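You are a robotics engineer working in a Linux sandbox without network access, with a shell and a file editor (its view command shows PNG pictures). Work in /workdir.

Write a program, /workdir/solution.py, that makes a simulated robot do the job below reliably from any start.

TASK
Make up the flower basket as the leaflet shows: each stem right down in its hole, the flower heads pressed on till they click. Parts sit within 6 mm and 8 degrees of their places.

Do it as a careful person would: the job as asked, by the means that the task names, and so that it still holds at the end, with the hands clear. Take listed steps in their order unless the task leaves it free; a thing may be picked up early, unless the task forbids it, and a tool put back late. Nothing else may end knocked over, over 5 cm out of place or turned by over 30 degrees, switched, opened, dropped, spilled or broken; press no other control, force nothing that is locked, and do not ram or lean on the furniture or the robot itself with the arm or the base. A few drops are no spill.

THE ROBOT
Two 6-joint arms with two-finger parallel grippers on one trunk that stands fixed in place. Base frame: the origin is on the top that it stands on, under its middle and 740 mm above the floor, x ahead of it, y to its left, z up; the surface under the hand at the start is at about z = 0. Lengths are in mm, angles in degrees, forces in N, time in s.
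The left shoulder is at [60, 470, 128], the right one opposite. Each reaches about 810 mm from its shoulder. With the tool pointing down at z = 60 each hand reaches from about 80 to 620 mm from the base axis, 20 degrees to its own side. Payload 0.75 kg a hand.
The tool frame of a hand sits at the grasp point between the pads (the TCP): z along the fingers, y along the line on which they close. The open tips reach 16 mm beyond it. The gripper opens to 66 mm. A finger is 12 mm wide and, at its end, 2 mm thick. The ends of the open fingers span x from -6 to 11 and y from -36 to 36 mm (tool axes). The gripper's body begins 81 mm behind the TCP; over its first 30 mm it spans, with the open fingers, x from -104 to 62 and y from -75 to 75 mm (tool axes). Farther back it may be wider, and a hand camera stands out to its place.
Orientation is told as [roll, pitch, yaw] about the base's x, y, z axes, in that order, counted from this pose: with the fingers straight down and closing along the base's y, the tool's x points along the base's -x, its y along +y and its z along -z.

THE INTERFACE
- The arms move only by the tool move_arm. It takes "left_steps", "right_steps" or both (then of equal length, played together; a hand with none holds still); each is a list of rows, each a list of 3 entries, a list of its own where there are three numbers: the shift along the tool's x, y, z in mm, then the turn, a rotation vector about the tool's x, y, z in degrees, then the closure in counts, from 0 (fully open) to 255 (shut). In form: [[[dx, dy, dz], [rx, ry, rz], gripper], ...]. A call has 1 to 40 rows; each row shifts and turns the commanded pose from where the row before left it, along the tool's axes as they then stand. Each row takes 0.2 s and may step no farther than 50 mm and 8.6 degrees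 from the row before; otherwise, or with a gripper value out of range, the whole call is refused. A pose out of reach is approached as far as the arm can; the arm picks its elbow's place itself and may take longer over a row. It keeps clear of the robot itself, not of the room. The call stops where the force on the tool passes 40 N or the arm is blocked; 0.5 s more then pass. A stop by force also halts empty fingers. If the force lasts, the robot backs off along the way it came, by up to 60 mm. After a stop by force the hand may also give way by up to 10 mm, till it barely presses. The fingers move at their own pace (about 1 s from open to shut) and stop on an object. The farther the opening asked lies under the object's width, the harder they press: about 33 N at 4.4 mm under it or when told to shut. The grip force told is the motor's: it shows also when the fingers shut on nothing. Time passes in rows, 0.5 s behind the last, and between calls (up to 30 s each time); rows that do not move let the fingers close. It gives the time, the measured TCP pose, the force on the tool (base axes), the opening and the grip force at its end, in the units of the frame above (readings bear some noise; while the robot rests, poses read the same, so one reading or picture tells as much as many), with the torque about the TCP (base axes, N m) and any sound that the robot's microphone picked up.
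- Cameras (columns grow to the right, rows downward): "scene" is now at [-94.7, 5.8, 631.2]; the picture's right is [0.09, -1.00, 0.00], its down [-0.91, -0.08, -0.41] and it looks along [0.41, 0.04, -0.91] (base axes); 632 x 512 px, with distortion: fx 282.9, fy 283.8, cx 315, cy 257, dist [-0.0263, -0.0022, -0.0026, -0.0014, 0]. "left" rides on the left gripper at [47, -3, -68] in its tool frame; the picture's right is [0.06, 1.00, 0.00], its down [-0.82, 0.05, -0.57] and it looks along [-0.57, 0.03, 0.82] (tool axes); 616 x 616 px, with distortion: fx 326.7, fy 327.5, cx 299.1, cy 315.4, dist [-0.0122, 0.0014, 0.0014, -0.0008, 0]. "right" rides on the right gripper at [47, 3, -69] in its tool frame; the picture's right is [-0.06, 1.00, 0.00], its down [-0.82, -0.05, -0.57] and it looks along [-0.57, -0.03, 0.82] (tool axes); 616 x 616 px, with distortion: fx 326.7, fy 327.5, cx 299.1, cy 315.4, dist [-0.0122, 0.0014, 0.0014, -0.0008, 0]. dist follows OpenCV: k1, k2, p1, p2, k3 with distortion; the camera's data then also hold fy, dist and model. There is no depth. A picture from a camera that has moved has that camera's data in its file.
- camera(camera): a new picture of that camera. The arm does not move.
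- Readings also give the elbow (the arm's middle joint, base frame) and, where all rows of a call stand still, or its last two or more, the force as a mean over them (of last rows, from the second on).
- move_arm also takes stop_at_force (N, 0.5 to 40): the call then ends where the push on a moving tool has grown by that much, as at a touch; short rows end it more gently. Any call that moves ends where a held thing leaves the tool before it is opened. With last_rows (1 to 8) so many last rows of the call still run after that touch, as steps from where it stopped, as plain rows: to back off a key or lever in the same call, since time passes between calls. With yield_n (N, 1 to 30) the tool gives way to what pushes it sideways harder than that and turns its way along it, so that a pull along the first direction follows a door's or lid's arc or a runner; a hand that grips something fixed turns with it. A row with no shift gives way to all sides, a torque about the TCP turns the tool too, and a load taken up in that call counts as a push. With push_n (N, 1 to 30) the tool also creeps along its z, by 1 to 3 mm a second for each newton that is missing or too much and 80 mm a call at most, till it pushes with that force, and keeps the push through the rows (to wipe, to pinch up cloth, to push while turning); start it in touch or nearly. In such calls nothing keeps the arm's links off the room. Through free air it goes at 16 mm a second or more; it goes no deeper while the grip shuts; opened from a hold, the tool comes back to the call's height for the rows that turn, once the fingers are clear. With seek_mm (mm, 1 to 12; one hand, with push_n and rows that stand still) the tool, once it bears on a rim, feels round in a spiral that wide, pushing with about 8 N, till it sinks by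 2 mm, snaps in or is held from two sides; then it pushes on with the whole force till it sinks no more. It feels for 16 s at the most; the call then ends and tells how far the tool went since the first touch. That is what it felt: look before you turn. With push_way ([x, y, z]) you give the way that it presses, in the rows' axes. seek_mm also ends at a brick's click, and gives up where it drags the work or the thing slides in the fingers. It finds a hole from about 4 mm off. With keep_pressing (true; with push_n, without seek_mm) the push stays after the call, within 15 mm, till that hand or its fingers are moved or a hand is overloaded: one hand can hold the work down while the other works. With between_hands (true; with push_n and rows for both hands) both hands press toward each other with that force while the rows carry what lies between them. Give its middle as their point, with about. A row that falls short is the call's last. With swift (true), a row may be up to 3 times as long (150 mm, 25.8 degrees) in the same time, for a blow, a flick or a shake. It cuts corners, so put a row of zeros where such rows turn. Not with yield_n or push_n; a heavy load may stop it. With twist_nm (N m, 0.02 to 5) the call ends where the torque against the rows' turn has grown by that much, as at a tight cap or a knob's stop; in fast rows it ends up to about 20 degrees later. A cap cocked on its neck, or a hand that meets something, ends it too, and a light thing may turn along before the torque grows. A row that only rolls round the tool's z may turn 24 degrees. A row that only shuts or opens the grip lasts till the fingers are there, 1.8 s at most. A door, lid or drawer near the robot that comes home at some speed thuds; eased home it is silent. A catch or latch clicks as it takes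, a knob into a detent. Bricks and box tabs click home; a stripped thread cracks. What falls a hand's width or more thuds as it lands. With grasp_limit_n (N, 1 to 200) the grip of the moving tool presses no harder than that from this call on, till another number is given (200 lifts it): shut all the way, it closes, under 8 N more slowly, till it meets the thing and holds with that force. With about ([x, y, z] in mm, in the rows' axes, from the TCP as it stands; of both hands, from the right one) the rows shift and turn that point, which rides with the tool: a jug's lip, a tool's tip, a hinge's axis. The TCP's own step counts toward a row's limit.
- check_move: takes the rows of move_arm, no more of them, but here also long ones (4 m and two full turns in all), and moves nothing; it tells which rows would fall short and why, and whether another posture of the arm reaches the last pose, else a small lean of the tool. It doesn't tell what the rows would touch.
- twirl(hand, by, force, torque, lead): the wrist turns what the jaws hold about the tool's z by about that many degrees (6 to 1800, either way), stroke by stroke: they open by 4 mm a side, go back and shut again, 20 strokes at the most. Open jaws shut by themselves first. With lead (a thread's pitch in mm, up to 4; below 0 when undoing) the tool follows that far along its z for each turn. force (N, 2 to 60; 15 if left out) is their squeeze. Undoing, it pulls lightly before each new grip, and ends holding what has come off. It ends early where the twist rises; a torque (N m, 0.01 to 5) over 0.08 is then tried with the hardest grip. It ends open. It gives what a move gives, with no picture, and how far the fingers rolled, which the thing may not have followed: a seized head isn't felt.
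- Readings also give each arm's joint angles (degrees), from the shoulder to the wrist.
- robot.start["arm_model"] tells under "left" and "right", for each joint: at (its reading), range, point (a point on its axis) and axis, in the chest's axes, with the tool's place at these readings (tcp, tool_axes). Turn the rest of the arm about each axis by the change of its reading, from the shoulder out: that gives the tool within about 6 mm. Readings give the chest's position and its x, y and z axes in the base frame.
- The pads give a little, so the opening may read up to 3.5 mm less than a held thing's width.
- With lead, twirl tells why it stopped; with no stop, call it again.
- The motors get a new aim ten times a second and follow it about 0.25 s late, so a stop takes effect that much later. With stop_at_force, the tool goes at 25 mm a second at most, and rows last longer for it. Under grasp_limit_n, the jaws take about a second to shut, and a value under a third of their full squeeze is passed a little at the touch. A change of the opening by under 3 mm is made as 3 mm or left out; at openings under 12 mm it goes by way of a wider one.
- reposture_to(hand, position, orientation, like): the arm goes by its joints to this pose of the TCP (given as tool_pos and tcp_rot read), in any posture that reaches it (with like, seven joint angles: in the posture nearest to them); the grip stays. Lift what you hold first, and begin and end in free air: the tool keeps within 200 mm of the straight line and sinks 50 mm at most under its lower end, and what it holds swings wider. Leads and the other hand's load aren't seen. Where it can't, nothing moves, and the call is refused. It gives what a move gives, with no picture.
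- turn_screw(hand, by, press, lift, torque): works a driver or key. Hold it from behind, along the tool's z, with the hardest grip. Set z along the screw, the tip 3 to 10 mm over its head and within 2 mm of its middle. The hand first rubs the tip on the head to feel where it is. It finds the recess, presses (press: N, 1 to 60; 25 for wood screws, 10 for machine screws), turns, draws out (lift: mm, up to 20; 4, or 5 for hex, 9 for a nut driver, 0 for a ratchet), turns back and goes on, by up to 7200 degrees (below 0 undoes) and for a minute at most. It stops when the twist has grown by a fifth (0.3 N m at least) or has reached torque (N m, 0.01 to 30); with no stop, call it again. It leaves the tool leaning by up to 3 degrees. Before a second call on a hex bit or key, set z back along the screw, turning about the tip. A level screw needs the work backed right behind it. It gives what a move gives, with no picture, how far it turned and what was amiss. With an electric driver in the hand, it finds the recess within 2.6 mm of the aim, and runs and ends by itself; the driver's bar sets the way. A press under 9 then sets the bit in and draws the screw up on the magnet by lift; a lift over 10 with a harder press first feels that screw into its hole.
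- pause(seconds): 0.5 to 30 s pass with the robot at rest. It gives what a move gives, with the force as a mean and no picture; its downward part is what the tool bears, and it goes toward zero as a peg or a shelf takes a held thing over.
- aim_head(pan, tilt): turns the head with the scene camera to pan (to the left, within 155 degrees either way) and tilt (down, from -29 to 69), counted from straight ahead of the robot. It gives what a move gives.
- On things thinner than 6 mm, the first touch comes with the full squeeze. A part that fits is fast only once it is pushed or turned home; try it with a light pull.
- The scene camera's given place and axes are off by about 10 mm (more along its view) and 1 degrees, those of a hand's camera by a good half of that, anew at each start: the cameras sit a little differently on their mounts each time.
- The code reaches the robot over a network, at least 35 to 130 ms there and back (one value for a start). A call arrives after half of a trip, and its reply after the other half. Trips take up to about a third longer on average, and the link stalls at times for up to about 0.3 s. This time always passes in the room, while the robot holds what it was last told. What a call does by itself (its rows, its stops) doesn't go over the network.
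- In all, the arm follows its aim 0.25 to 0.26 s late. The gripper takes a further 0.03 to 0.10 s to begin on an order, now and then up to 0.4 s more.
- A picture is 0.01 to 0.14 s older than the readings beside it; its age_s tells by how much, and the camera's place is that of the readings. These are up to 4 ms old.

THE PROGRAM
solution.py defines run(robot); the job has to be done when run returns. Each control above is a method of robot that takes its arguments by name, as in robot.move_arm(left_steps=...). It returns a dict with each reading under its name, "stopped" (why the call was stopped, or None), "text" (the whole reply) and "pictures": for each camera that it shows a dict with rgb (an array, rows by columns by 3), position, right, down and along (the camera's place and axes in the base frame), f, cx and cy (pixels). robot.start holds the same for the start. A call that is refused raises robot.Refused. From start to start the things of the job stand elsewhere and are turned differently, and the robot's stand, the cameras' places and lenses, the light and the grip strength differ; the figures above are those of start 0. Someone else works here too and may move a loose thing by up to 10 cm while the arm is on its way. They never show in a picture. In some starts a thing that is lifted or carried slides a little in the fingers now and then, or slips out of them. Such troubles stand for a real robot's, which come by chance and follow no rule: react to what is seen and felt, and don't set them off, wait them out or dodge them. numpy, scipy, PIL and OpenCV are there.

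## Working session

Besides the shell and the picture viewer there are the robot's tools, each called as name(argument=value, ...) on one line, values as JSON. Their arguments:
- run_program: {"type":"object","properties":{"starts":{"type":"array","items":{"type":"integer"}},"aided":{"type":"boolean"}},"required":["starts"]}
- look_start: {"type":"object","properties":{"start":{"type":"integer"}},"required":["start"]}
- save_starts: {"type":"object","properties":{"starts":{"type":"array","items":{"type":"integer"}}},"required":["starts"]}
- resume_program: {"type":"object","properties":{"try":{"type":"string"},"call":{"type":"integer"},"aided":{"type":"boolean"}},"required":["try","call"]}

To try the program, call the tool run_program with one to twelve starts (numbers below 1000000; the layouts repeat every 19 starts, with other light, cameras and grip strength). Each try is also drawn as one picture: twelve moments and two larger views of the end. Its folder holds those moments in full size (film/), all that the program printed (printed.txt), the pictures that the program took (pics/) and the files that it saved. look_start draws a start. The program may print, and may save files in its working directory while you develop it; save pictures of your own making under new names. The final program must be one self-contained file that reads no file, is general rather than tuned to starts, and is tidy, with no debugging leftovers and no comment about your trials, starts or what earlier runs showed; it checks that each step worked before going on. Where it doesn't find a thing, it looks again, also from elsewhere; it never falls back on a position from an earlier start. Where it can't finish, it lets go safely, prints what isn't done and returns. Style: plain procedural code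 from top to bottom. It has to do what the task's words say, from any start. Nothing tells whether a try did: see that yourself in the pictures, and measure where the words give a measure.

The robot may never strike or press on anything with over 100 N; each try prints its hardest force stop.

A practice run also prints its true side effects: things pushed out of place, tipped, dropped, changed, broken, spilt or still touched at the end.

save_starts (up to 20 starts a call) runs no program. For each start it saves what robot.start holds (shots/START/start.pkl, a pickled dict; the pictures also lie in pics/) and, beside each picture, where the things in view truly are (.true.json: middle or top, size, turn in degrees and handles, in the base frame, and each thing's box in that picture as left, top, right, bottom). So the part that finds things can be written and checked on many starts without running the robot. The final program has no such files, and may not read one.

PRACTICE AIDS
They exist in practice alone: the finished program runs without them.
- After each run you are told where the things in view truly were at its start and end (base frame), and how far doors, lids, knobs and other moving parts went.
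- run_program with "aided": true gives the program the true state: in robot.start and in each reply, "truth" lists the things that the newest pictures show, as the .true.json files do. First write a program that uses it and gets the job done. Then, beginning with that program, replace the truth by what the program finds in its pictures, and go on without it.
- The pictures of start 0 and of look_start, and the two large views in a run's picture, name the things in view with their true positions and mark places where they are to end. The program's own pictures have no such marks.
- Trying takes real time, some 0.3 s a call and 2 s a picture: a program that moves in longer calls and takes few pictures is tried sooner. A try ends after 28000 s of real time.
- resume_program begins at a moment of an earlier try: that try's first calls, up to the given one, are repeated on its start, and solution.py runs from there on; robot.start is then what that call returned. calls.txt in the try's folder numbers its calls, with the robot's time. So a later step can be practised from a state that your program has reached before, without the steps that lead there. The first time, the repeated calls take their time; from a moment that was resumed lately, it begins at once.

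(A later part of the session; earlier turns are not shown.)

```bash
cd /workdir && cat src/80_job*
```

```text
# ---------------------------------------------------------------- taking and letting go

EMPTY_GRIP = 1.5
GENTLE_SQUEEZE = 15


def forget(part):
    """Strikes a part that is not where it was thought to be, so that it is looked for again."""
    WORLD["parts"] = [other for other in WORLD["parts"] if other is not part]
    WORLD["lost at"] = np.r_[middle(part)[:2], min(middle(part)[2], 60)]


def make_room(robot, hand, postures):
    """Sends the other arm away if it is near to where this one is to go."""
    other = OTHER[hand]
    if gap_to_balls(*arm_balls(hand, np.array(postures), FULL_OPENING), balls_now(other)).min() < 25:
        travel(robot, other, rest_joints(other), False)


def withdraw(robot, hand):
    """Draws the hand straight out of a tight place: upward if it holds something, else the way with most room."""
    aim = ARM[hand]["aim"]
    tool = tool_at(hand, aim)
    shares = np.array([1.0] if ARM[hand]["holds"] else [0.5, 0, 1, -0.25])[:, None]
    ways = unit(shares * UP - (1 - shares) * axis_of(tool))
    tools = shift(ways[:, None] * np.arange(8, 57, 8.0)[:, None]) @ tool
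    room = clearance(hand, joints_for(hand, tools, aim), ARM[hand]["width"], standing_things(),
                     other=balls_now(OTHER[hand]))
    best = np.argmax(np.minimum(room, 10).min(1) + np.clip(room, -5, 10).mean(1))
    move_straight(robot, hand, tools[best, max(np.sum(room[best] > -99) - 1, 0)], 8)


def come_to(robot, hand, point, target, tolerance, tries):
    """Nudges a point of the tool till it is at a target."""
    for _ in range(tries):
        miss = target - place(tool_now(hand), point)
        if norm(miss[:2]) < tolerance and abs(miss[2]) < 2:
            break
        nudge(robot, hand, point, target)


def pick_up(robot, grip):
    hand, part, arm = grip["hand"], grip["part"], ARM[grip["hand"]]
    part["failed"] = part.get("failed", []) + [grip["hold"][:3]]
    joints = passage(hand, stations((part["pose"] @ grip["tool"])[None], (0, 55), [APPROACH]), 0, [])[0][0]
    make_room(robot, hand, joints)
    set_opening(robot, hand, grip["opening"])
    travel(robot, hand, joints[2])
    if settle_at_rest(part, [look(robot, hand)]) < 0.45:
        forget(part)
        raise Trouble("the " + part["kind"] + " is not where it was")
    tool, pads = part["pose"] @ grip["tool"], place(inverse(grip["tool"]), grip["height"] * UP)
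    for back, tolerance in ((22, 2.0), (0, 1.5)):
        move_straight(robot, hand, tool @ shift(-back * UP), 7)
        come_to(robot, hand, pads, place(tool, pads - back * UP), tolerance, 2)
    seen = inverse(tool_now(hand)) @ part["pose"]
    if part["kind"] in STEM_OF:
        set_opening(robot, hand, 0, GENTLE_SQUEEZE)
    if not grip["narrowest"] < set_opening(robot, hand, 0) < grip["width"] + 4:
        set_opening(robot, hand, grip["opening"])
        withdraw(robot, hand)
        forget(part)
        raise Trouble("the " + part["kind"] + " was not gripped as planned")
    centred = along(place(seen, grip["height"] * UP) * [1, 0, 1], axis_of(seen) * [1, 0, 1])
    arm.update({"holds": part, "grip": grip, "in hand": centred @ shift(-grip["height"] * UP), "tries": 0})
    withdraw(robot, hand)
    if arm["width"] < EMPTY_GRIP:
        raise Trouble("the " + part["kind"] + " slipped out of the fingers")


def relax(robot, hand, load=0.0):
    """Takes the strain off an arm, leaving it where it is."""
    joints = joints_now(hand)
    ARM[hand]["aim"], ARM[hand]["play"] = joints, np.zeros(6)
    follow(robot, hand, [joints] * 3, forces=np.outer([2 / 3, 1 / 3, 0], -load * UP))


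def press(robot, hand, most, is_home):
    """Presses straight down on what the hand touches, ever harder, till it is home or the force is reached."""
    joints, load = joints_now(hand), 0.0
    ARM[hand]["aim"] = joints
    while load < most and not is_home() and ARM[hand]["force"][2] < 30:
        if follow(robot, hand, [joints] * 3, forces=np.outer(load + np.array([1, 2, 3]), -UP)):
            return
        load += 3
    relax(robot, hand, load)


def let_go(robot, hand, pose):
    """Leaves the held part at a pose."""
    arm = ARM[hand]
    set_opening(robot, hand, arm["grip"]["width"] + RELEASE_PLAY)
    arm["holds"]["pose"], arm["holds"] = pose, None
    withdraw(robot, hand)


def lay_down(robot, hand):
    """Lays the held part on the table, to be taken anew."""
    arm, part = ARM[hand], ARM[hand]["holds"]
    way = way_to_lay(hand, part["kind"], arm["in hand"], arm["grip"]["width"])
    if way["worth"] < HOPELESS:
        raise Trouble("there is no way to put the " + part["kind"] + " down")
    make_room(robot, hand, [way["down"], way["above"]])
    travel(robot, hand, way["above"])
    move_straight(robot, hand, tool_at(hand, way["down"]), 5)
    relax(robot, hand)
    let_go(robot, hand, tool_now(hand) @ arm["in hand"])
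    forget(part)
    WORLD["laid down"] += 1


# ---------------------------------------------------------------- setting a part in its place

CAMERA_SLACK = np.r_[4, 4, 4, 0.6, 0.6, 0.6]


def shows(view, points, things):
    """Whether a view has points in plain sight."""
    pixels = project(view, points)
    return (in_picture(view, pixels, 12) & ~hidden(view, points, things)
            & (sample(cv2.blur(tint(view, "black"), (15, 15)), pixels) < 0.6)).all()


def watch(robot, hand, kind, targets, things, postures, headings):
    """A view of targets by the hand that is not at work, from the side that adds most to the headings that they
    have been seen from. The postures are those that the working arm needs room for."""
    worker, target = OTHER[hand], targets.mean(0)
    points, radii = arm_balls(worker, np.array(postures), FULL_OPENING, load_of(worker))
    needed = points.reshape(-1, 3), np.tile(radii, len(postures))
    joints, eyes = viewpoints(hand, target, [56, 66, 76] if kind in STEM_OF else [40, 50, 60], [170, 215, 280], needed)
    if not len(joints):
        raise Trouble("there is no room to watch from")
    sight = free_sight(eyes, targets, things, arm_balls(worker, ARM[worker]["aim"], ARM[worker]["width"]))
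    apart = np.min([abs(np.sin(np.radians(bearing(target - eyes) - heading))) for heading in headings], axis=0)
    worth = 2.5 * np.minimum(sight, 4) + 12 * apart - 0.03 * norm(eyes - target) - 0.02 * norm(joints - ARM[hand]["aim"])
    if ARM[hand]["closure"]:
        set_opening(robot, hand, FULL_OPENING)
    travel_to_best(robot, hand, joints, worth)
    return look(robot, hand)


def tie_to_basket(views):
    """Fits the basket to the first view, and the cameras of the other views to the basket."""
    slack, pose = [np.zeros(6)] + [CAMERA_SLACK] * (len(views) - 1), WORLD["basket"]["pose"]
    carry_along("basket", shift(-origin(pose) * UP) @ pose)
    fit_furniture("basket", views, 6, np.r_[4, 4, 1.5, 0, 0, 2], slack)
    return slack


def measure(robot, hand, way, own, close):
    """Finds where the held part and its place are, as the holding hand has it: roughly, or closely from two sides."""
    arm, part = ARM[hand], ARM[hand]["holds"]
    kind, support = part["kind"], support_of(part["kind"], way["hole"])
    targets = np.array([origin(part["pose"]), place(seat_of(kind, way["hole"]), (engagement(kind) + 2) * UP)])
    things, views = standing_things(support if kind in STEM_OF else None), [own]
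    headings = [bearing(targets[0] - origin(own["pose"]))]
    plain = shows(own, targets[1:], things + [part])
    for count in range(2 if close and not plain else 1):
        views.append(watch(robot, OTHER[hand], kind, targets, things, [arm["aim"], way["down"]], headings))
        headings = headings[:plain + count] + [bearing(targets[0] - origin(views[-1]["pose"]))]
    slack = tie_to_basket(views)
    if kind in STEM_OF and settle_at_rest(support, views, 1.5) < 0.35:
        WORLD["in doubt"] = True
        raise Trouble("the " + support["kind"] + " is not where it was set")
    expected = tool_now(hand) @ arm["in hand"]
    pads = tool_now(hand) @ shift(place(arm["in hand"], arm["grip"]["height"] * UP))
    spread = np.r_[2.5, 2, 2.5, [7 if close else 1.5] * 3] if kind in STEM_OF else np.r_[3, 1, 3, 2.5, 5, 2.5]
    for doubt in (1, 3, 8):
        part["pose"] = expected
        if settle(part, views, pads, doubt * spread) > 0.5:
            break
    else:
        raise Trouble("the " + kind + " is not seen in the fingers")
    priors = [(part, pads, doubt * spread), (support, shift(targets[1]), np.r_[2, 2, 1.5, 0, 0, 0.5])]
    fit(priors, views, 2.5, slack, expected)
    arm["in hand"] = inverse(tool_now(hand)) @ part["pose"]


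def line_up(robot, hand, hole, gap):
    """Holds the part in line with its place, a gap short of it."""
    kind, tool = ARM[hand]["holds"]["kind"], tool_now(hand)
    pose, seat = tool @ ARM[hand]["in hand"], seat_of(kind, hole)
    righting = twist(np.r_[STILL, angle_between(axis_of(pose), axis_of(seat)) * unit(np.cross(axis_of(pose), axis_of(seat)))])
    foot = place(seat, (engagement(kind) + gap) * UP)
    move_straight(robot, hand, shift(foot) @ righting @ shift(-origin(pose)) @ tool, 8)


def height_over(hand, hole):
    """How far the held part is from being right home."""
    seat = seat_of(ARM[hand]["holds"]["kind"], hole)
    return origin(inverse(seat) @ tool_now(hand) @ ARM[hand]["in hand"])[2]


def lower(robot, hand, hole, height):
    way = (height - height_over(hand, hole)) * axis_of(seat_of(ARM[hand]["holds"]["kind"], hole))
    move_straight(robot, hand, shift(way) @ tool_at(hand, ARM[hand]["aim"]), 3.5)


def enter(robot, hand, hole):
    """Starts the held part into its hole or onto its peg. The arm is soft, so it stays behind if the part misses."""
    kind = ARM[hand]["holds"]["kind"]
    line_up(robot, hand, hole, 6)
    come_to(robot, hand, origin(ARM[hand]["in hand"]), place(seat_of(kind, hole), (engagement(kind) + 3) * UP), 0.6, 8)
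    lower(robot, hand, hole, engagement(kind) - (9 if kind in STEM_OF else 12))
    return height_over(hand, hole) < engagement(kind) - (3.5 if kind in STEM_OF else 5.5)


def hover(robot, hand):
    """Brings the held part upright over its place, above all that is in the basket.
    Returns the way to set it, or None if it has to be taken another way."""
    arm, part = ARM[hand], ARM[hand]["holds"]
    for _ in range(3):
        way = way_to_put(hand, part["kind"], arm["in hand"], arm["grip"]["width"])
        if way["hole"] is None or way["worth"] < HOPELESS:
            return None
        make_room(robot, hand, [way["down"], way["above"]])
        travel(robot, hand, way["above"])
        own, part["pose"] = look(robot, hand), tool_now(hand) @ arm["in hand"]
        check_furniture(look(robot, "scene"), own)
        measure(robot, hand, way, own, False)
        if angle_between(axis_of(part["pose"]), UP) < 7:
            break
    return way


def shown_in_place(part, views):
    """Whether views show a part that has been set still in its place."""
    before = part["pose"]
    agreed = settle(part, views, before @ shift(engagement(part["kind"]) * UP), [1.5, 1.5, 3, 2, 2, 0])
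    if agreed > 0.4 and at_seat(part, part["hole"]):
        return True
    part["pose"] = before
    return False


def stays_put(robot, part, views):
    """Whether a part that has been set is in its place. If the views leave doubt, it is looked at from elsewhere."""
    if shown_in_place(part, views):
        return True
    views = inspect(robot, place(part["pose"], MAIN_SPOT[part["kind"]][0] * UP), 3, (190, 230, 270), basket_top() + 10)
    tie_to_basket(views)
    part["pose"] = seat_of(part["kind"], part["hole"])
    return shown_in_place(part, views)


def set_in_place(robot, hand, way):
    part, hole, snaps = ARM[hand]["holds"], way["hole"], WORLD["snaps"]
    kind = part["kind"]
    for attempt in range(4):
        line_up(robot, hand, hole, 10 if kind in STEM_OF else 16)
        own, part["pose"] = look(robot, hand), tool_now(hand) @ ARM[hand]["in hand"]
        if attempt:
            check_furniture(look(robot, "scene"), own)
        measure(robot, hand, way, own, True)
        if enter(robot, hand, hole) or WORLD["snaps"] > snaps:
            break
    else:
        raise Trouble("the " + kind + " does not go in")
    if kind in STEM_OF:
        press(robot, hand, 21, lambda: WORLD["snaps"] > snaps)
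    else:
        lower(robot, hand, hole, -2)
        press(robot, hand, 21, lambda: height_over(hand, hole) < 3)
    part.update(hole=hole, clicked=WORLD["snaps"] > snaps, presses=0)
    let_go(robot, hand, seat_of(kind, hole))
    views = [look(robot, hand), look(robot, OTHER[hand])]
    tie_to_basket(views)
    WORLD["laid down"] = 0
    if not stays_put(robot, part, views):
        forget(part)
        raise Trouble("the " + kind + " did not stay in its place")


def press_home(robot, part):
    """Presses a head that has not clicked yet with the fingertips."""
    part["presses"] += 1
    tips, snaps, ways = np.array([6.0, 0, 16]), WORLD["snaps"], []
    heading, lean = grid(np.arange(-180, 180, 10.0), [10, 20, 30, 40])
    for hand in SIDE:
        tools = shift(place(part["pose"], LENGTH[part["kind"]] * UP)) @ pointing(heading, lean) @ shift(-tips)
        joints, worth = passage(hand, stations(tools, (0, 12, 45)), 8, standing_things(part))
        best = np.argmax(worth - 0.1 * lean)
        ways.append((worth[best] - 0.1 * lean[best], hand, joints[best]))
    worth, hand, joints = max(ways, key=lambda way: way[0])
    if worth < HOPELESS:
        raise Trouble("there is no room to press the " + part["kind"])
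    make_room(robot, hand, joints)
    travel(robot, hand, joints[2])
    set_opening(robot, hand, 8)
    if settle(part, [look(robot, hand)], part["pose"], [3, 3, 1, 1, 1, 0]) < 0.4:
        WORLD["in doubt"] = True
        raise Trouble("the " + part["kind"] + " is not where it was set")
    top = place(part["pose"], LENGTH[part["kind"]] * UP)
    move_straight(robot, hand, tool_at(hand, joints[1]), 8)
    come_to(robot, hand, tips, top + 5 * UP, 1.0, 4)
    move_straight(robot, hand, shift(-10 * UP) @ tool_at(hand, ARM[hand]["aim"]), 3)
    press(robot, hand, 30, lambda: WORLD["snaps"] > snaps)
    part["clicked"] = WORLD["snaps"] > snaps
    move_straight(robot, hand, tool_at(hand, joints[2]), 8)


# ---------------------------------------------------------------- the job

MOST_STEPS = 140
MOST_TROUBLES = 8


def check_basket(robot):
    """Looks at all that has been set and strikes what is not in its place. Returns whether all is well."""
    views = inspect(robot, middle(WORLD["basket"]) + 70 * UP, 3, (230, 270, 310), basket_top() + 10)
    tie_to_basket(views)
    count, WORLD["in doubt"] = len(set_parts()), False
    bearers = [support_of(part["kind"], part["hole"]) for part in set_parts()]
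    for part in set_parts():
        if all(part is not bearer for bearer in bearers) and not stays_put(robot, part, views):
            forget(part)
    return len(set_parts()) == count


def take_stock(robot):
    """Frees the hands, and finds again what has been moved, dropped or laid down."""
    for hand, arm in ARM.items():
        part = arm["holds"]
        if part and set_opening(robot, hand, 0) < EMPTY_GRIP:
            part["pose"], arm["holds"] = tool_now(hand) @ arm["in hand"], None
            forget(part)
        if clearance(hand, arm["aim"], arm["width"], standing_things(), load_of(hand)) < 8:
            withdraw(robot, hand)
    overview(robot)
    for kind in ("basket", "tray", "rack"):
        if WORLD[kind]["moved"]:
            survey(robot, kind)
    if WORLD["in doubt"]:
        check_basket(robot)
    for kind in ORDER:
        if missing(kind) and open_holes(kind):
            seek(robot, kind, places=[WORLD["lost at"]] if "lost at" in WORLD else [])
            for part in loose_parts(kind):
                for hole in open_holes(kind):
                    if at_seat(part, hole):
                        clicks = sum(other["clicked"] for other in set_parts())
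                        part.update(hole=hole, pose=seat_of(kind, hole), presses=0,
                                    clicked=kind in STEM_OF and WORLD["snaps"] > clicks)


def unpressed():
    return [part for part in set_parts() if part["kind"] in STEM_OF and not part["clicked"]]


def take_step(robot):
    """Does the next thing that the leaflet asks for. Returns whether the basket is finished."""
    for hand, arm in ARM.items():
        if arm["holds"]:
            arm["tries"] += 1
            way = arm["tries"] < 4 and hover(robot, hand)
            if way:
                set_in_place(robot, hand, way)
            else:
                lay_down(robot, hand)
                take_stock(robot)
            return False
    for part in unpressed():
        if part["presses"] < 3:
            press_home(robot, part)
            return False
    for kind in ORDER:
        if open_holes(kind):
            if not loose_parts(kind):
                raise Trouble("a " + kind + " is not to be found")
            pick_up(robot, choose_grip(kind))
            return False
    if not check_basket(robot):
        raise Trouble("a part has left its place")
    return True


def finish(robot):
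    """Lets go of what is still held, takes the hands away and tells what is not done."""
    try:
        for hand, arm in ARM.items():
            if arm["holds"]:
                withdraw(robot, hand)
                lay_down(robot, hand)
        rest_arms(robot)
    except Trouble as trouble:
        print("Not done: the hands could not be cleared away:", trouble)
    for kind in ORDER:
        left = len(SLOTS[kind][1]) - sum("hole" in part for part in parts_of(kind))
        if left:
            print(f"Not done: {left} x {kind} not in the basket")
    for part in unpressed():
        print(f"Not done: a {part['kind']} was not heard to click")


def run(robot):
    wake(robot)
    prepared, unsure, troubles, most_set = False, False, 0, 0
    for _ in range(MOST_STEPS):
        try:
            if not prepared:
                prepare(robot)
            elif unsure:
                take_stock(robot)
            prepared, unsure = True, False
            if take_step(robot):
                break
        except (Trouble, ValueError, IndexError) as trouble:
            print("Trouble:", trouble)
            troubles, unsure = troubles + 1, True
        if len(set_parts()) > most_set:
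            troubles, most_set = 0, len(set_parts())
        if troubles == MOST_TROUBLES:
            break
    finish(robot)
```

```bash
cd /workdir && cat src/10_geometry.py src/20_arm.py src/30_camera.py
```

```text
"""Makes up the flower basket: sprigs, short stems, long stems, cosmos heads, pompom heads, lily.

Lengths are in mm and angles in degrees. A pose is a 4 x 4 matrix in the base frame.
A part's pose has its origin at the part's foot and its z along the part's axis.
"""
from functools import lru_cache, partial

import cv2
import numpy as np
from scipy import ndimage
from scipy.optimize import least_squares
from scipy.spatial import ConvexHull
from scipy.spatial.transform import Rotation

# ---------------------------------------------------------------- geometry

UP = np.array([0.0, 0.0, 1.0])
SIDE = {"left": -1, "right": 1}
OTHER = {"left": "right", "right": "left"}
SHOULDER = {"left": np.array([60.0, 470.0, 128.1]), "right": np.array([60.0, -470.0, 128.1])}
UPPER_ARM = np.array([59.55, 0.0, 300.0])
FOREARM = 300.0
HAND = 199.7
JOINT_LOW = np.array([-168, -98, 22, -168, -98, -170])
JOINT_HIGH = np.array([168, 66, 168, 168, 121, 170])


def norm(v):
    return np.linalg.norm(v, axis=-1)


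def unit(v):
    return v / (norm(v)[..., None] + 1e-12)


def shift(v):
    v = np.asarray(v, float)
    pose = np.tile(np.eye(4), v.shape[:-1] + (1, 1))
    pose[..., :3, 3] = v
    return pose


def turn(axis, angle):
    """Turn about the x, y or z axis (0, 1, 2)."""
    angle = np.radians(angle)
    i, j = (axis + 1) % 3, (axis + 2) % 3
    pose = np.tile(np.eye(4), np.shape(angle) + (1, 1))
    pose[..., i, i] = pose[..., j, j] = np.cos(angle)
    pose[..., j, i] = np.sin(angle)
    pose[..., i, j] = -np.sin(angle)
    return pose


def twist(step):
    """Pose made of a shift and a rotation vector."""
    pose = shift(step[:3])
    pose[:3, :3] = Rotation.from_rotvec(step[3:], degrees=True).as_matrix()
    return pose


def untwist(pose):
    return np.r_[pose[:3, 3], Rotation.from_matrix(pose[:3, :3]).as_rotvec(degrees=True)]


def inverse(pose):
    return np.linalg.inv(pose)


def place(pose, points):
    """Points of a pose's own frame in the frame that the pose is given in."""
    points = np.asarray(points, float)
    if points.ndim == 1:
        return pose[..., :3, :3] @ points + pose[..., :3, 3]
    return points @ np.swapaxes(pose[..., :3, :3], -1, -2) + pose[..., None, :3, 3]


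def origin(pose):
    return pose[..., :3, 3]


def axis_of(pose):
    return pose[..., :3, 2]


def along(point, direction):
    """Pose at a point with its z along a direction."""
    direction = unit(np.asarray(direction, float))
    heading = np.degrees(np.arctan2(direction[..., 1], direction[..., 0]))
    return shift(point) @ turn(2, heading) @ turn(1, angle_between(direction, UP))


def angle_between(a, b):
    return np.degrees(np.arccos(np.clip((unit(a) * unit(b)).sum(-1), -1, 1)))


def bearing(v):
    return np.degrees(np.arctan2(v[..., 1], v[..., 0]))


def wrap(angle, period=360):
    return (angle + period / 2) % period - period / 2


def pointing(heading, lean):
    """Tool axes with the fingers leaning from straight down toward a heading."""
    return turn(2, heading) @ turn(1, 180 - np.asarray(lean, float))


def grid(*ranges):
    return [values.ravel() for values in np.meshgrid(*ranges, indexing="ij")]


def arm_frames(hand, joints):
    """Poses of the upper arm, the forearm, the wrist and the tool."""
    q, side = np.moveaxis(np.asarray(joints, float), -1, 0), SIDE[hand]
    upper = shift(SHOULDER[hand]) @ turn(2, side * q[0]) @ turn(1, q[1])
    fore = upper @ shift(UPPER_ARM) @ turn(1, q[2]) @ turn(2, side * q[3])
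    wrist = fore @ shift(FOREARM * UP) @ turn(1, q[4])
    return upper, fore, wrist, wrist @ turn(2, side * q[5]) @ shift(HAND * UP)


def tool_at(hand, joints):
    return arm_frames(hand, joints)[3]


def joints_for(hand, tool, like=None):
    """Joint angles for tool poses, with the wrist nearest to `like`; NaN where out of reach."""
    side, upper = SIDE[hand], norm(UPPER_ARM)
    wrist = origin(tool) - HAND * axis_of(tool) - SHOULDER[hand]
    span, crank = norm(wrist), angle_between(UPPER_ARM, UP)
    with np.errstate(invalid="ignore"):
        elbow = np.degrees(np.arccos((span**2 - upper**2 - FOREARM**2) / (2 * upper * FOREARM)))
        lift = np.degrees(np.arccos((span**2 + upper**2 - FOREARM**2) / (2 * upper * span)))
    waist, pitch = bearing(wrist), angle_between(wrist, UP) - lift
    rest = np.swapaxes(turn(2, waist) @ turn(1, pitch + elbow), -1, -2) @ tool
    joints = np.stack([side * waist, pitch - crank, elbow + crank, side * bearing(axis_of(rest)),
                       angle_between(axis_of(rest), UP), side * bearing(rest[..., 2, :2] * [-1, 1])], -1)
    flipped = wrap(joints * [1, 1, 1, 1, -1, 1] + [0, 0, 0, 180, 0, 180])
    roll = 0 if like is None else np.asarray(like)[..., 3]
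    joints = np.where((abs(flipped[..., 3] - roll) < abs(joints[..., 3] - roll))[..., None], flipped, joints)
    allowed = ((joints >= JOINT_LOW) & (joints <= JOINT_HIGH)).all(-1)
    return np.where(allowed[..., None], joints, np.nan)


def joint_step(hand, joints, tool):
    """Least change of the joints that brings the tool to a nearby pose."""
    poses = tool_at(hand, joints + np.vstack([np.zeros(6), 0.01 * np.eye(6)]))
    back = inverse(poses[0])
    slopes = np.array([untwist(back @ pose) / 0.01 for pose in poses[1:]]).T
    return np.linalg.solve(slopes.T @ slopes + 0.02 * np.eye(6), slopes.T @ untwist(back @ tool))


# ---------------------------------------------------------------- driving the arms

FULL_OPENING = 66.0
FRICTION_PLAY = np.array([0.13, 0.62, 0.40, 0.12, 0.12, 0.05])
COMPLIANCE = np.array([0.2, 0.225, 0.2, 0.2, 0.15, 0.2])
STILL = [0.0, 0.0, 0.0]

ARM = {}
WORLD = {}


class Trouble(Exception):
    """A step did not go as planned."""


def read_pose(reply, hand):
    roll, pitch, yaw = reply[hand + "_tcp_rot"]
    return shift(reply[hand + "_tool_pos"]) @ turn(2, yaw) @ turn(1, pitch) @ turn(0, roll) @ turn(1, 180)


def joint_error(hand, joints):
    """How far the joints truly stand from their readings."""
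    calibration = ARM[hand]["calibration"]
    return calibration[:6] + calibration[12] * reach_of(hand, joints)[..., None] * np.eye(6)[1]


def reach_of(hand, joints):
    """How far the hand is from the shoulder, as a share of the usual distance less one."""
    middle = place(tool_at(hand, joints), [0, 0, -150])
    return norm((middle - SHOULDER[hand])[..., :2]) / 500 - 1


def sag(hand, joints):
    """How far the joints sink below their command."""
    return (np.array([0, 1.1, 0.42, 0, 0.1, 0]) + 1.1 * reach_of(hand, joints)[..., None] * np.eye(6)[1])


def listen(reply):
    WORLD["snaps"] += "snap" in str(reply.get("heard"))


def take_readings(reply):
    for hand, arm in ARM.items():
        coarse = np.delete(np.array(reply[hand + "_joint angles"], float), 2)
        arm["read"] = coarse + joint_step(hand, coarse, read_pose(reply, hand))
        arm["width"] = reply[hand + "_width"]
        arm["force"] = np.array(reply[hand + "_force"], float)
    listen(reply)
    return reply


def joints_now(hand):
    return ARM[hand]["read"] + joint_error(hand, ARM[hand]["read"])


def tool_now(hand):
    return tool_at(hand, joints_now(hand))


def resync(hand):
    """After a stop the arm is commanded to stay where it is."""
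    arm = ARM[hand]
    arm["command"] = tool_at(hand, arm["read"] - sag(hand, arm["read"]))
    arm["aim"], arm["play"] = joints_now(hand), np.zeros(6)


def command_for(hand, joints, force=STILL):
    """Tool pose to command for the joints to end at given angles, ahead of their sag and friction."""
    arm = ARM[hand]
    arm["play"] = np.clip(arm["play"] + (joints - arm["aim"]) / 0.03, -1, 1)
    arm["aim"] = joints
    lead = FRICTION_PLAY * arm["play"] - sag(hand, joints) + strain(hand, joints, force)
    return tool_at(hand, joints - joint_error(hand, joints) + lead)


def swing(robot, hand, joints):
    """Moves the arm by its joints. Returns why it stopped, or None."""
    arm, start = ARM[hand], ARM[hand]["aim"]
    command = command_for(hand, joints)
    position = origin(command).round(1)
    yaw, pitch, roll = Rotation.from_matrix((command @ turn(1, 180))[:3, :3]).as_euler("ZYX", degrees=True).round(1)
    try:
        reply = robot.reposture_to(hand=hand, position=position.tolist(), orientation=[roll, pitch, yaw],
                                   like=np.insert(joints, 2, 0).tolist())
    except robot.Refused:
        return follow(robot, hand, np.linspace(start, joints, int(abs(joints - start).max() / 3) + 2))
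    arm["command"] = shift(position) @ turn(2, yaw) @ turn(1, pitch) @ turn(0, roll) @ turn(1, 180)
    if take_readings(reply)["stopped"]:
        resync(hand)
    return reply["stopped"]


def levers(hand, joints, point=STILL):
    """How far a point of the tool goes for one degree of each joint."""
    points = place(tool_at(hand, joints + np.vstack([np.zeros(6), 0.01 * np.eye(6)])), point)
    return (points[1:] - points[0]) / 0.01


def strain(hand, joints, force):
    """How far the joints must be commanded beyond their place for the tool to exert a force."""
    return COMPLIANCE * (np.degrees(levers(hand, joints)) @ force) / 1000


def follow(robot, hand, path, rest=1, forces=None, **options):
    """Leads the joints along a path. Returns why the arm stopped, or None."""
    arm, rows = ARM[hand], []
    for joints, force in zip(path, np.zeros((len(path), 3)) if forces is None else forces):
        command = command_for(hand, joints, force)
        step = untwist(inverse(arm["command"]) @ command)
        for left in range(int(max(norm(step[:3]) / 48, norm(step[3:]) / 8.3)) + 1, 0, -1):
            step = (untwist(inverse(arm["command"]) @ command) / left).round(1)
            rows.append([step[:3].tolist(), step[3:].tolist(), arm["closure"]])
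            arm["command"] = arm["command"] @ twist(step)
    rows += [[STILL, STILL, arm["closure"]]] * rest
    for first in range(0, len(rows), 40):
        reply = take_readings(robot.move_arm(**{hand + "_steps": rows[first:first + 40]}, **options))
        if reply["stopped"]:
            resync(hand)
            return reply["stopped"]
    return None


def line_path(hand, start, goal, step, like):
    """Joints along a straight line of the tool; NaN where it leaves the arm's reach."""
    way = untwist(inverse(start) @ goal)
    count = int(max(norm(way[:3]), 4 * norm(way[3:])) / step) + 1
    path = []
    for share in np.arange(1, count + 1) / count:
        like = joints_for(hand, start @ twist(way * share), like)
        path.append(like)


def move_straight(robot, hand, goal, step):
    aim = ARM[hand]["aim"]
    path = line_path(hand, tool_at(hand, aim), goal, step, aim)
    if np.isnan(path).any():
        raise Trouble("a straight move is out of reach")
    stopped = follow(robot, hand, path)
    if stopped:
        raise Trouble("the arm stopped: " + stopped)


def nudge(robot, hand, point, target, step=2.5):
    """Takes a point of the tool to a target close by. Small sideways misses are made good by the wrist,
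    which has the least friction. Returns what is left of the miss."""
    aim = ARM[hand]["aim"]
    miss = target - place(tool_now(hand), point)
    fine = miss * [1, 1, 0] * (norm(miss[:2]) < 3)
    slopes = levers(hand, aim, point)[:, :2]
    shares = slopes * np.array([0.05, 0, 0.01, 1, 1, 0.5])[:, None]
    correction = np.interp(norm(fine), [0.5, 2], [0.45, 0.85]) * shares @ np.linalg.solve(slopes.T @ shares, fine[:2])
    rise = miss[2] - correction @ levers(hand, aim, point)[:, 2]
    way = np.r_[(miss - fine)[:2], rise * (abs(rise) > 1.2)]
    path = line_path(hand, tool_at(hand, aim), shift(way) @ tool_at(hand, aim), step, aim) + correction
    if np.isnan(path).any() or follow(robot, hand, path):
        raise Trouble("the hand could not be set in place")
    return target - place(tool_now(hand), point)


def set_opening(robot, hand, opening, squeeze=200):
    arm = ARM[hand]
    arm["closure"] = int(np.clip(round(255 * (1 - opening / FULL_OPENING)), 0, 255))
    take_readings(robot.move_arm(**{hand + "_steps": [[STILL, STILL, arm["closure"]]]}, grasp_limit_n=squeeze))
    return arm["width"]


def wake(robot):
    """Sets up the books that are kept on both arms."""
    start = robot.start
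    WORLD.clear()
    WORLD.update({"snaps": 0, "laid down": 0, "in doubt": False, "parts": [], "rng": np.random.default_rng(0)})
    for hand in SIDE:
        axes = np.array(start["arm_model"][hand]["tool_axes"]).T
        tool = shift(start[hand + "_tool_pos"])
        tool[:3, :3] = Rotation.from_matrix(axes).as_matrix()
        ARM[hand] = {"calibration": np.zeros(13), "closure": 0, "holds": None,
                     "mount": inverse(tool) @ given_camera(start["pictures"][hand])}
    take_readings(start)
    for hand in SIDE:
        resync(hand)


# ---------------------------------------------------------------- cameras

def given_camera(picture):
    pose = shift(picture["position"])
    axes = np.array([picture["right"], picture["down"], picture["along"]]).T
    pose[:3, :3] = Rotation.from_matrix(axes).as_matrix()
    return pose


def camera_mount(hand):
    """True pose of a hand's camera in the tool frame."""
    calibration, mount = ARM[hand]["calibration"], ARM[hand]["mount"]
    return shift(origin(mount)) @ twist(calibration[6:12]) @ shift(-origin(mount)) @ mount


def locate_view(view):
    """Works out where the camera truly was."""
    hand = view["camera"]
    if hand == "scene":
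        view["pose"] = view["given"] @ WORLD.get("head_error", np.eye(4))
    else:
        view["tool"] = tool_at(hand, view["read"] + joint_error(hand, view["read"]))
        view["pose"] = view["tool"] @ camera_mount(hand)
    return view


def make_view(camera, picture):
    view = {"camera": camera, "rgb": np.asarray(picture["rgb"], np.uint8), "given": given_camera(picture),
            "focal": np.array([picture["f"], picture.get("fy", picture["f"])]),
            "centre": np.array([picture["cx"], picture["cy"]]),
            "dist": np.array(picture.get("dist", np.zeros(5)), float)}
    if camera != "scene":
        arm = ARM[camera]
        view["read"] = arm["read"] + joint_step(camera, arm["read"], view["given"] @ inverse(arm["mount"]))
    return locate_view(view)


def look(robot, camera):
    reply = robot.camera(camera=camera)
    listen(reply)
    view = make_view(camera, reply["pictures"][camera])
    view["arms"] = [arm_balls(hand, joints_now(hand), ARM[hand]["width"]) for hand in SIDE]
    return view


def project(view, points):
    """Pixels of points; far outside the picture for those that the camera cannot see."""
    local = (np.asarray(points, float) - origin(view["pose"])) @ view["pose"][:3, :3]
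    depth = np.maximum(local[..., 2], 1e-3)
    x, y = np.clip(local[..., 0] / depth, -2, 2), np.clip(local[..., 1] / depth, -2, 2)
    k1, k2, p1, p2, k3 = view["dist"]
    r2 = x * x + y * y
    gain = 1 + np.minimum(r2, 3) * (k1 + np.minimum(r2, 3) * (k2 + np.minimum(r2, 3) * k3))
    bent = np.stack([x * gain + 2 * p1 * x * y + p2 * (r2 + 2 * x * x),
                     y * gain + 2 * p2 * x * y + p1 * (r2 + 2 * y * y)], -1)
    return np.where(local[..., 2:] > 5, bent * view["focal"] + view["centre"], -999)


def camera_rays(view, pixels):
    """Rays through pixels, in the camera's own frame, at unit depth."""
    matrix = np.array([[view["focal"][0], 0, view["centre"][0]], [0, view["focal"][1], view["centre"][1]], [0, 0, 1]])
    pixels = np.asarray(pixels, float).reshape(-1, 1, 2)
    if not len(pixels):
        return np.zeros((0, 3))
    flat = cv2.undistortPoints(pixels, matrix, view["dist"]).reshape(-1, 2)
    return np.c_[flat, np.ones(len(flat))]


def at_height(view, pixels, height):
    """Points at a height that the pixels show; NaN for rays that do not go down to it."""
    rays, eye = camera_rays(view, pixels) @ view["pose"][:3, :3].T, origin(view["pose"])
    with np.errstate(divide="ignore"):
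        lengths = (height - eye[2]) / rays[:, 2]
    return eye + rays * np.where((lengths > 0) & (lengths < 3000), lengths, np.nan)[:, None]


def in_picture(view, pixels, border=1):
    size = np.array(view["rgb"].shape[1::-1])
    return ((pixels >= border) & (pixels <= size - 1 - border)).all(-1)


def sample(image, pixels):
    """Values of an image between its pixels."""
    flat = np.asarray(pixels, np.float32).reshape(-1, 2)
    padded = np.resize(flat, (len(flat) // 1000 + 1, 1000, 2))
    values = cv2.remap(image, padded, None, cv2.INTER_LINEAR, borderMode=cv2.BORDER_REPLICATE)
    return values.reshape((-1,) + image.shape[2:])[:len(flat)].reshape(pixels.shape[:-1] + image.shape[2:])
```

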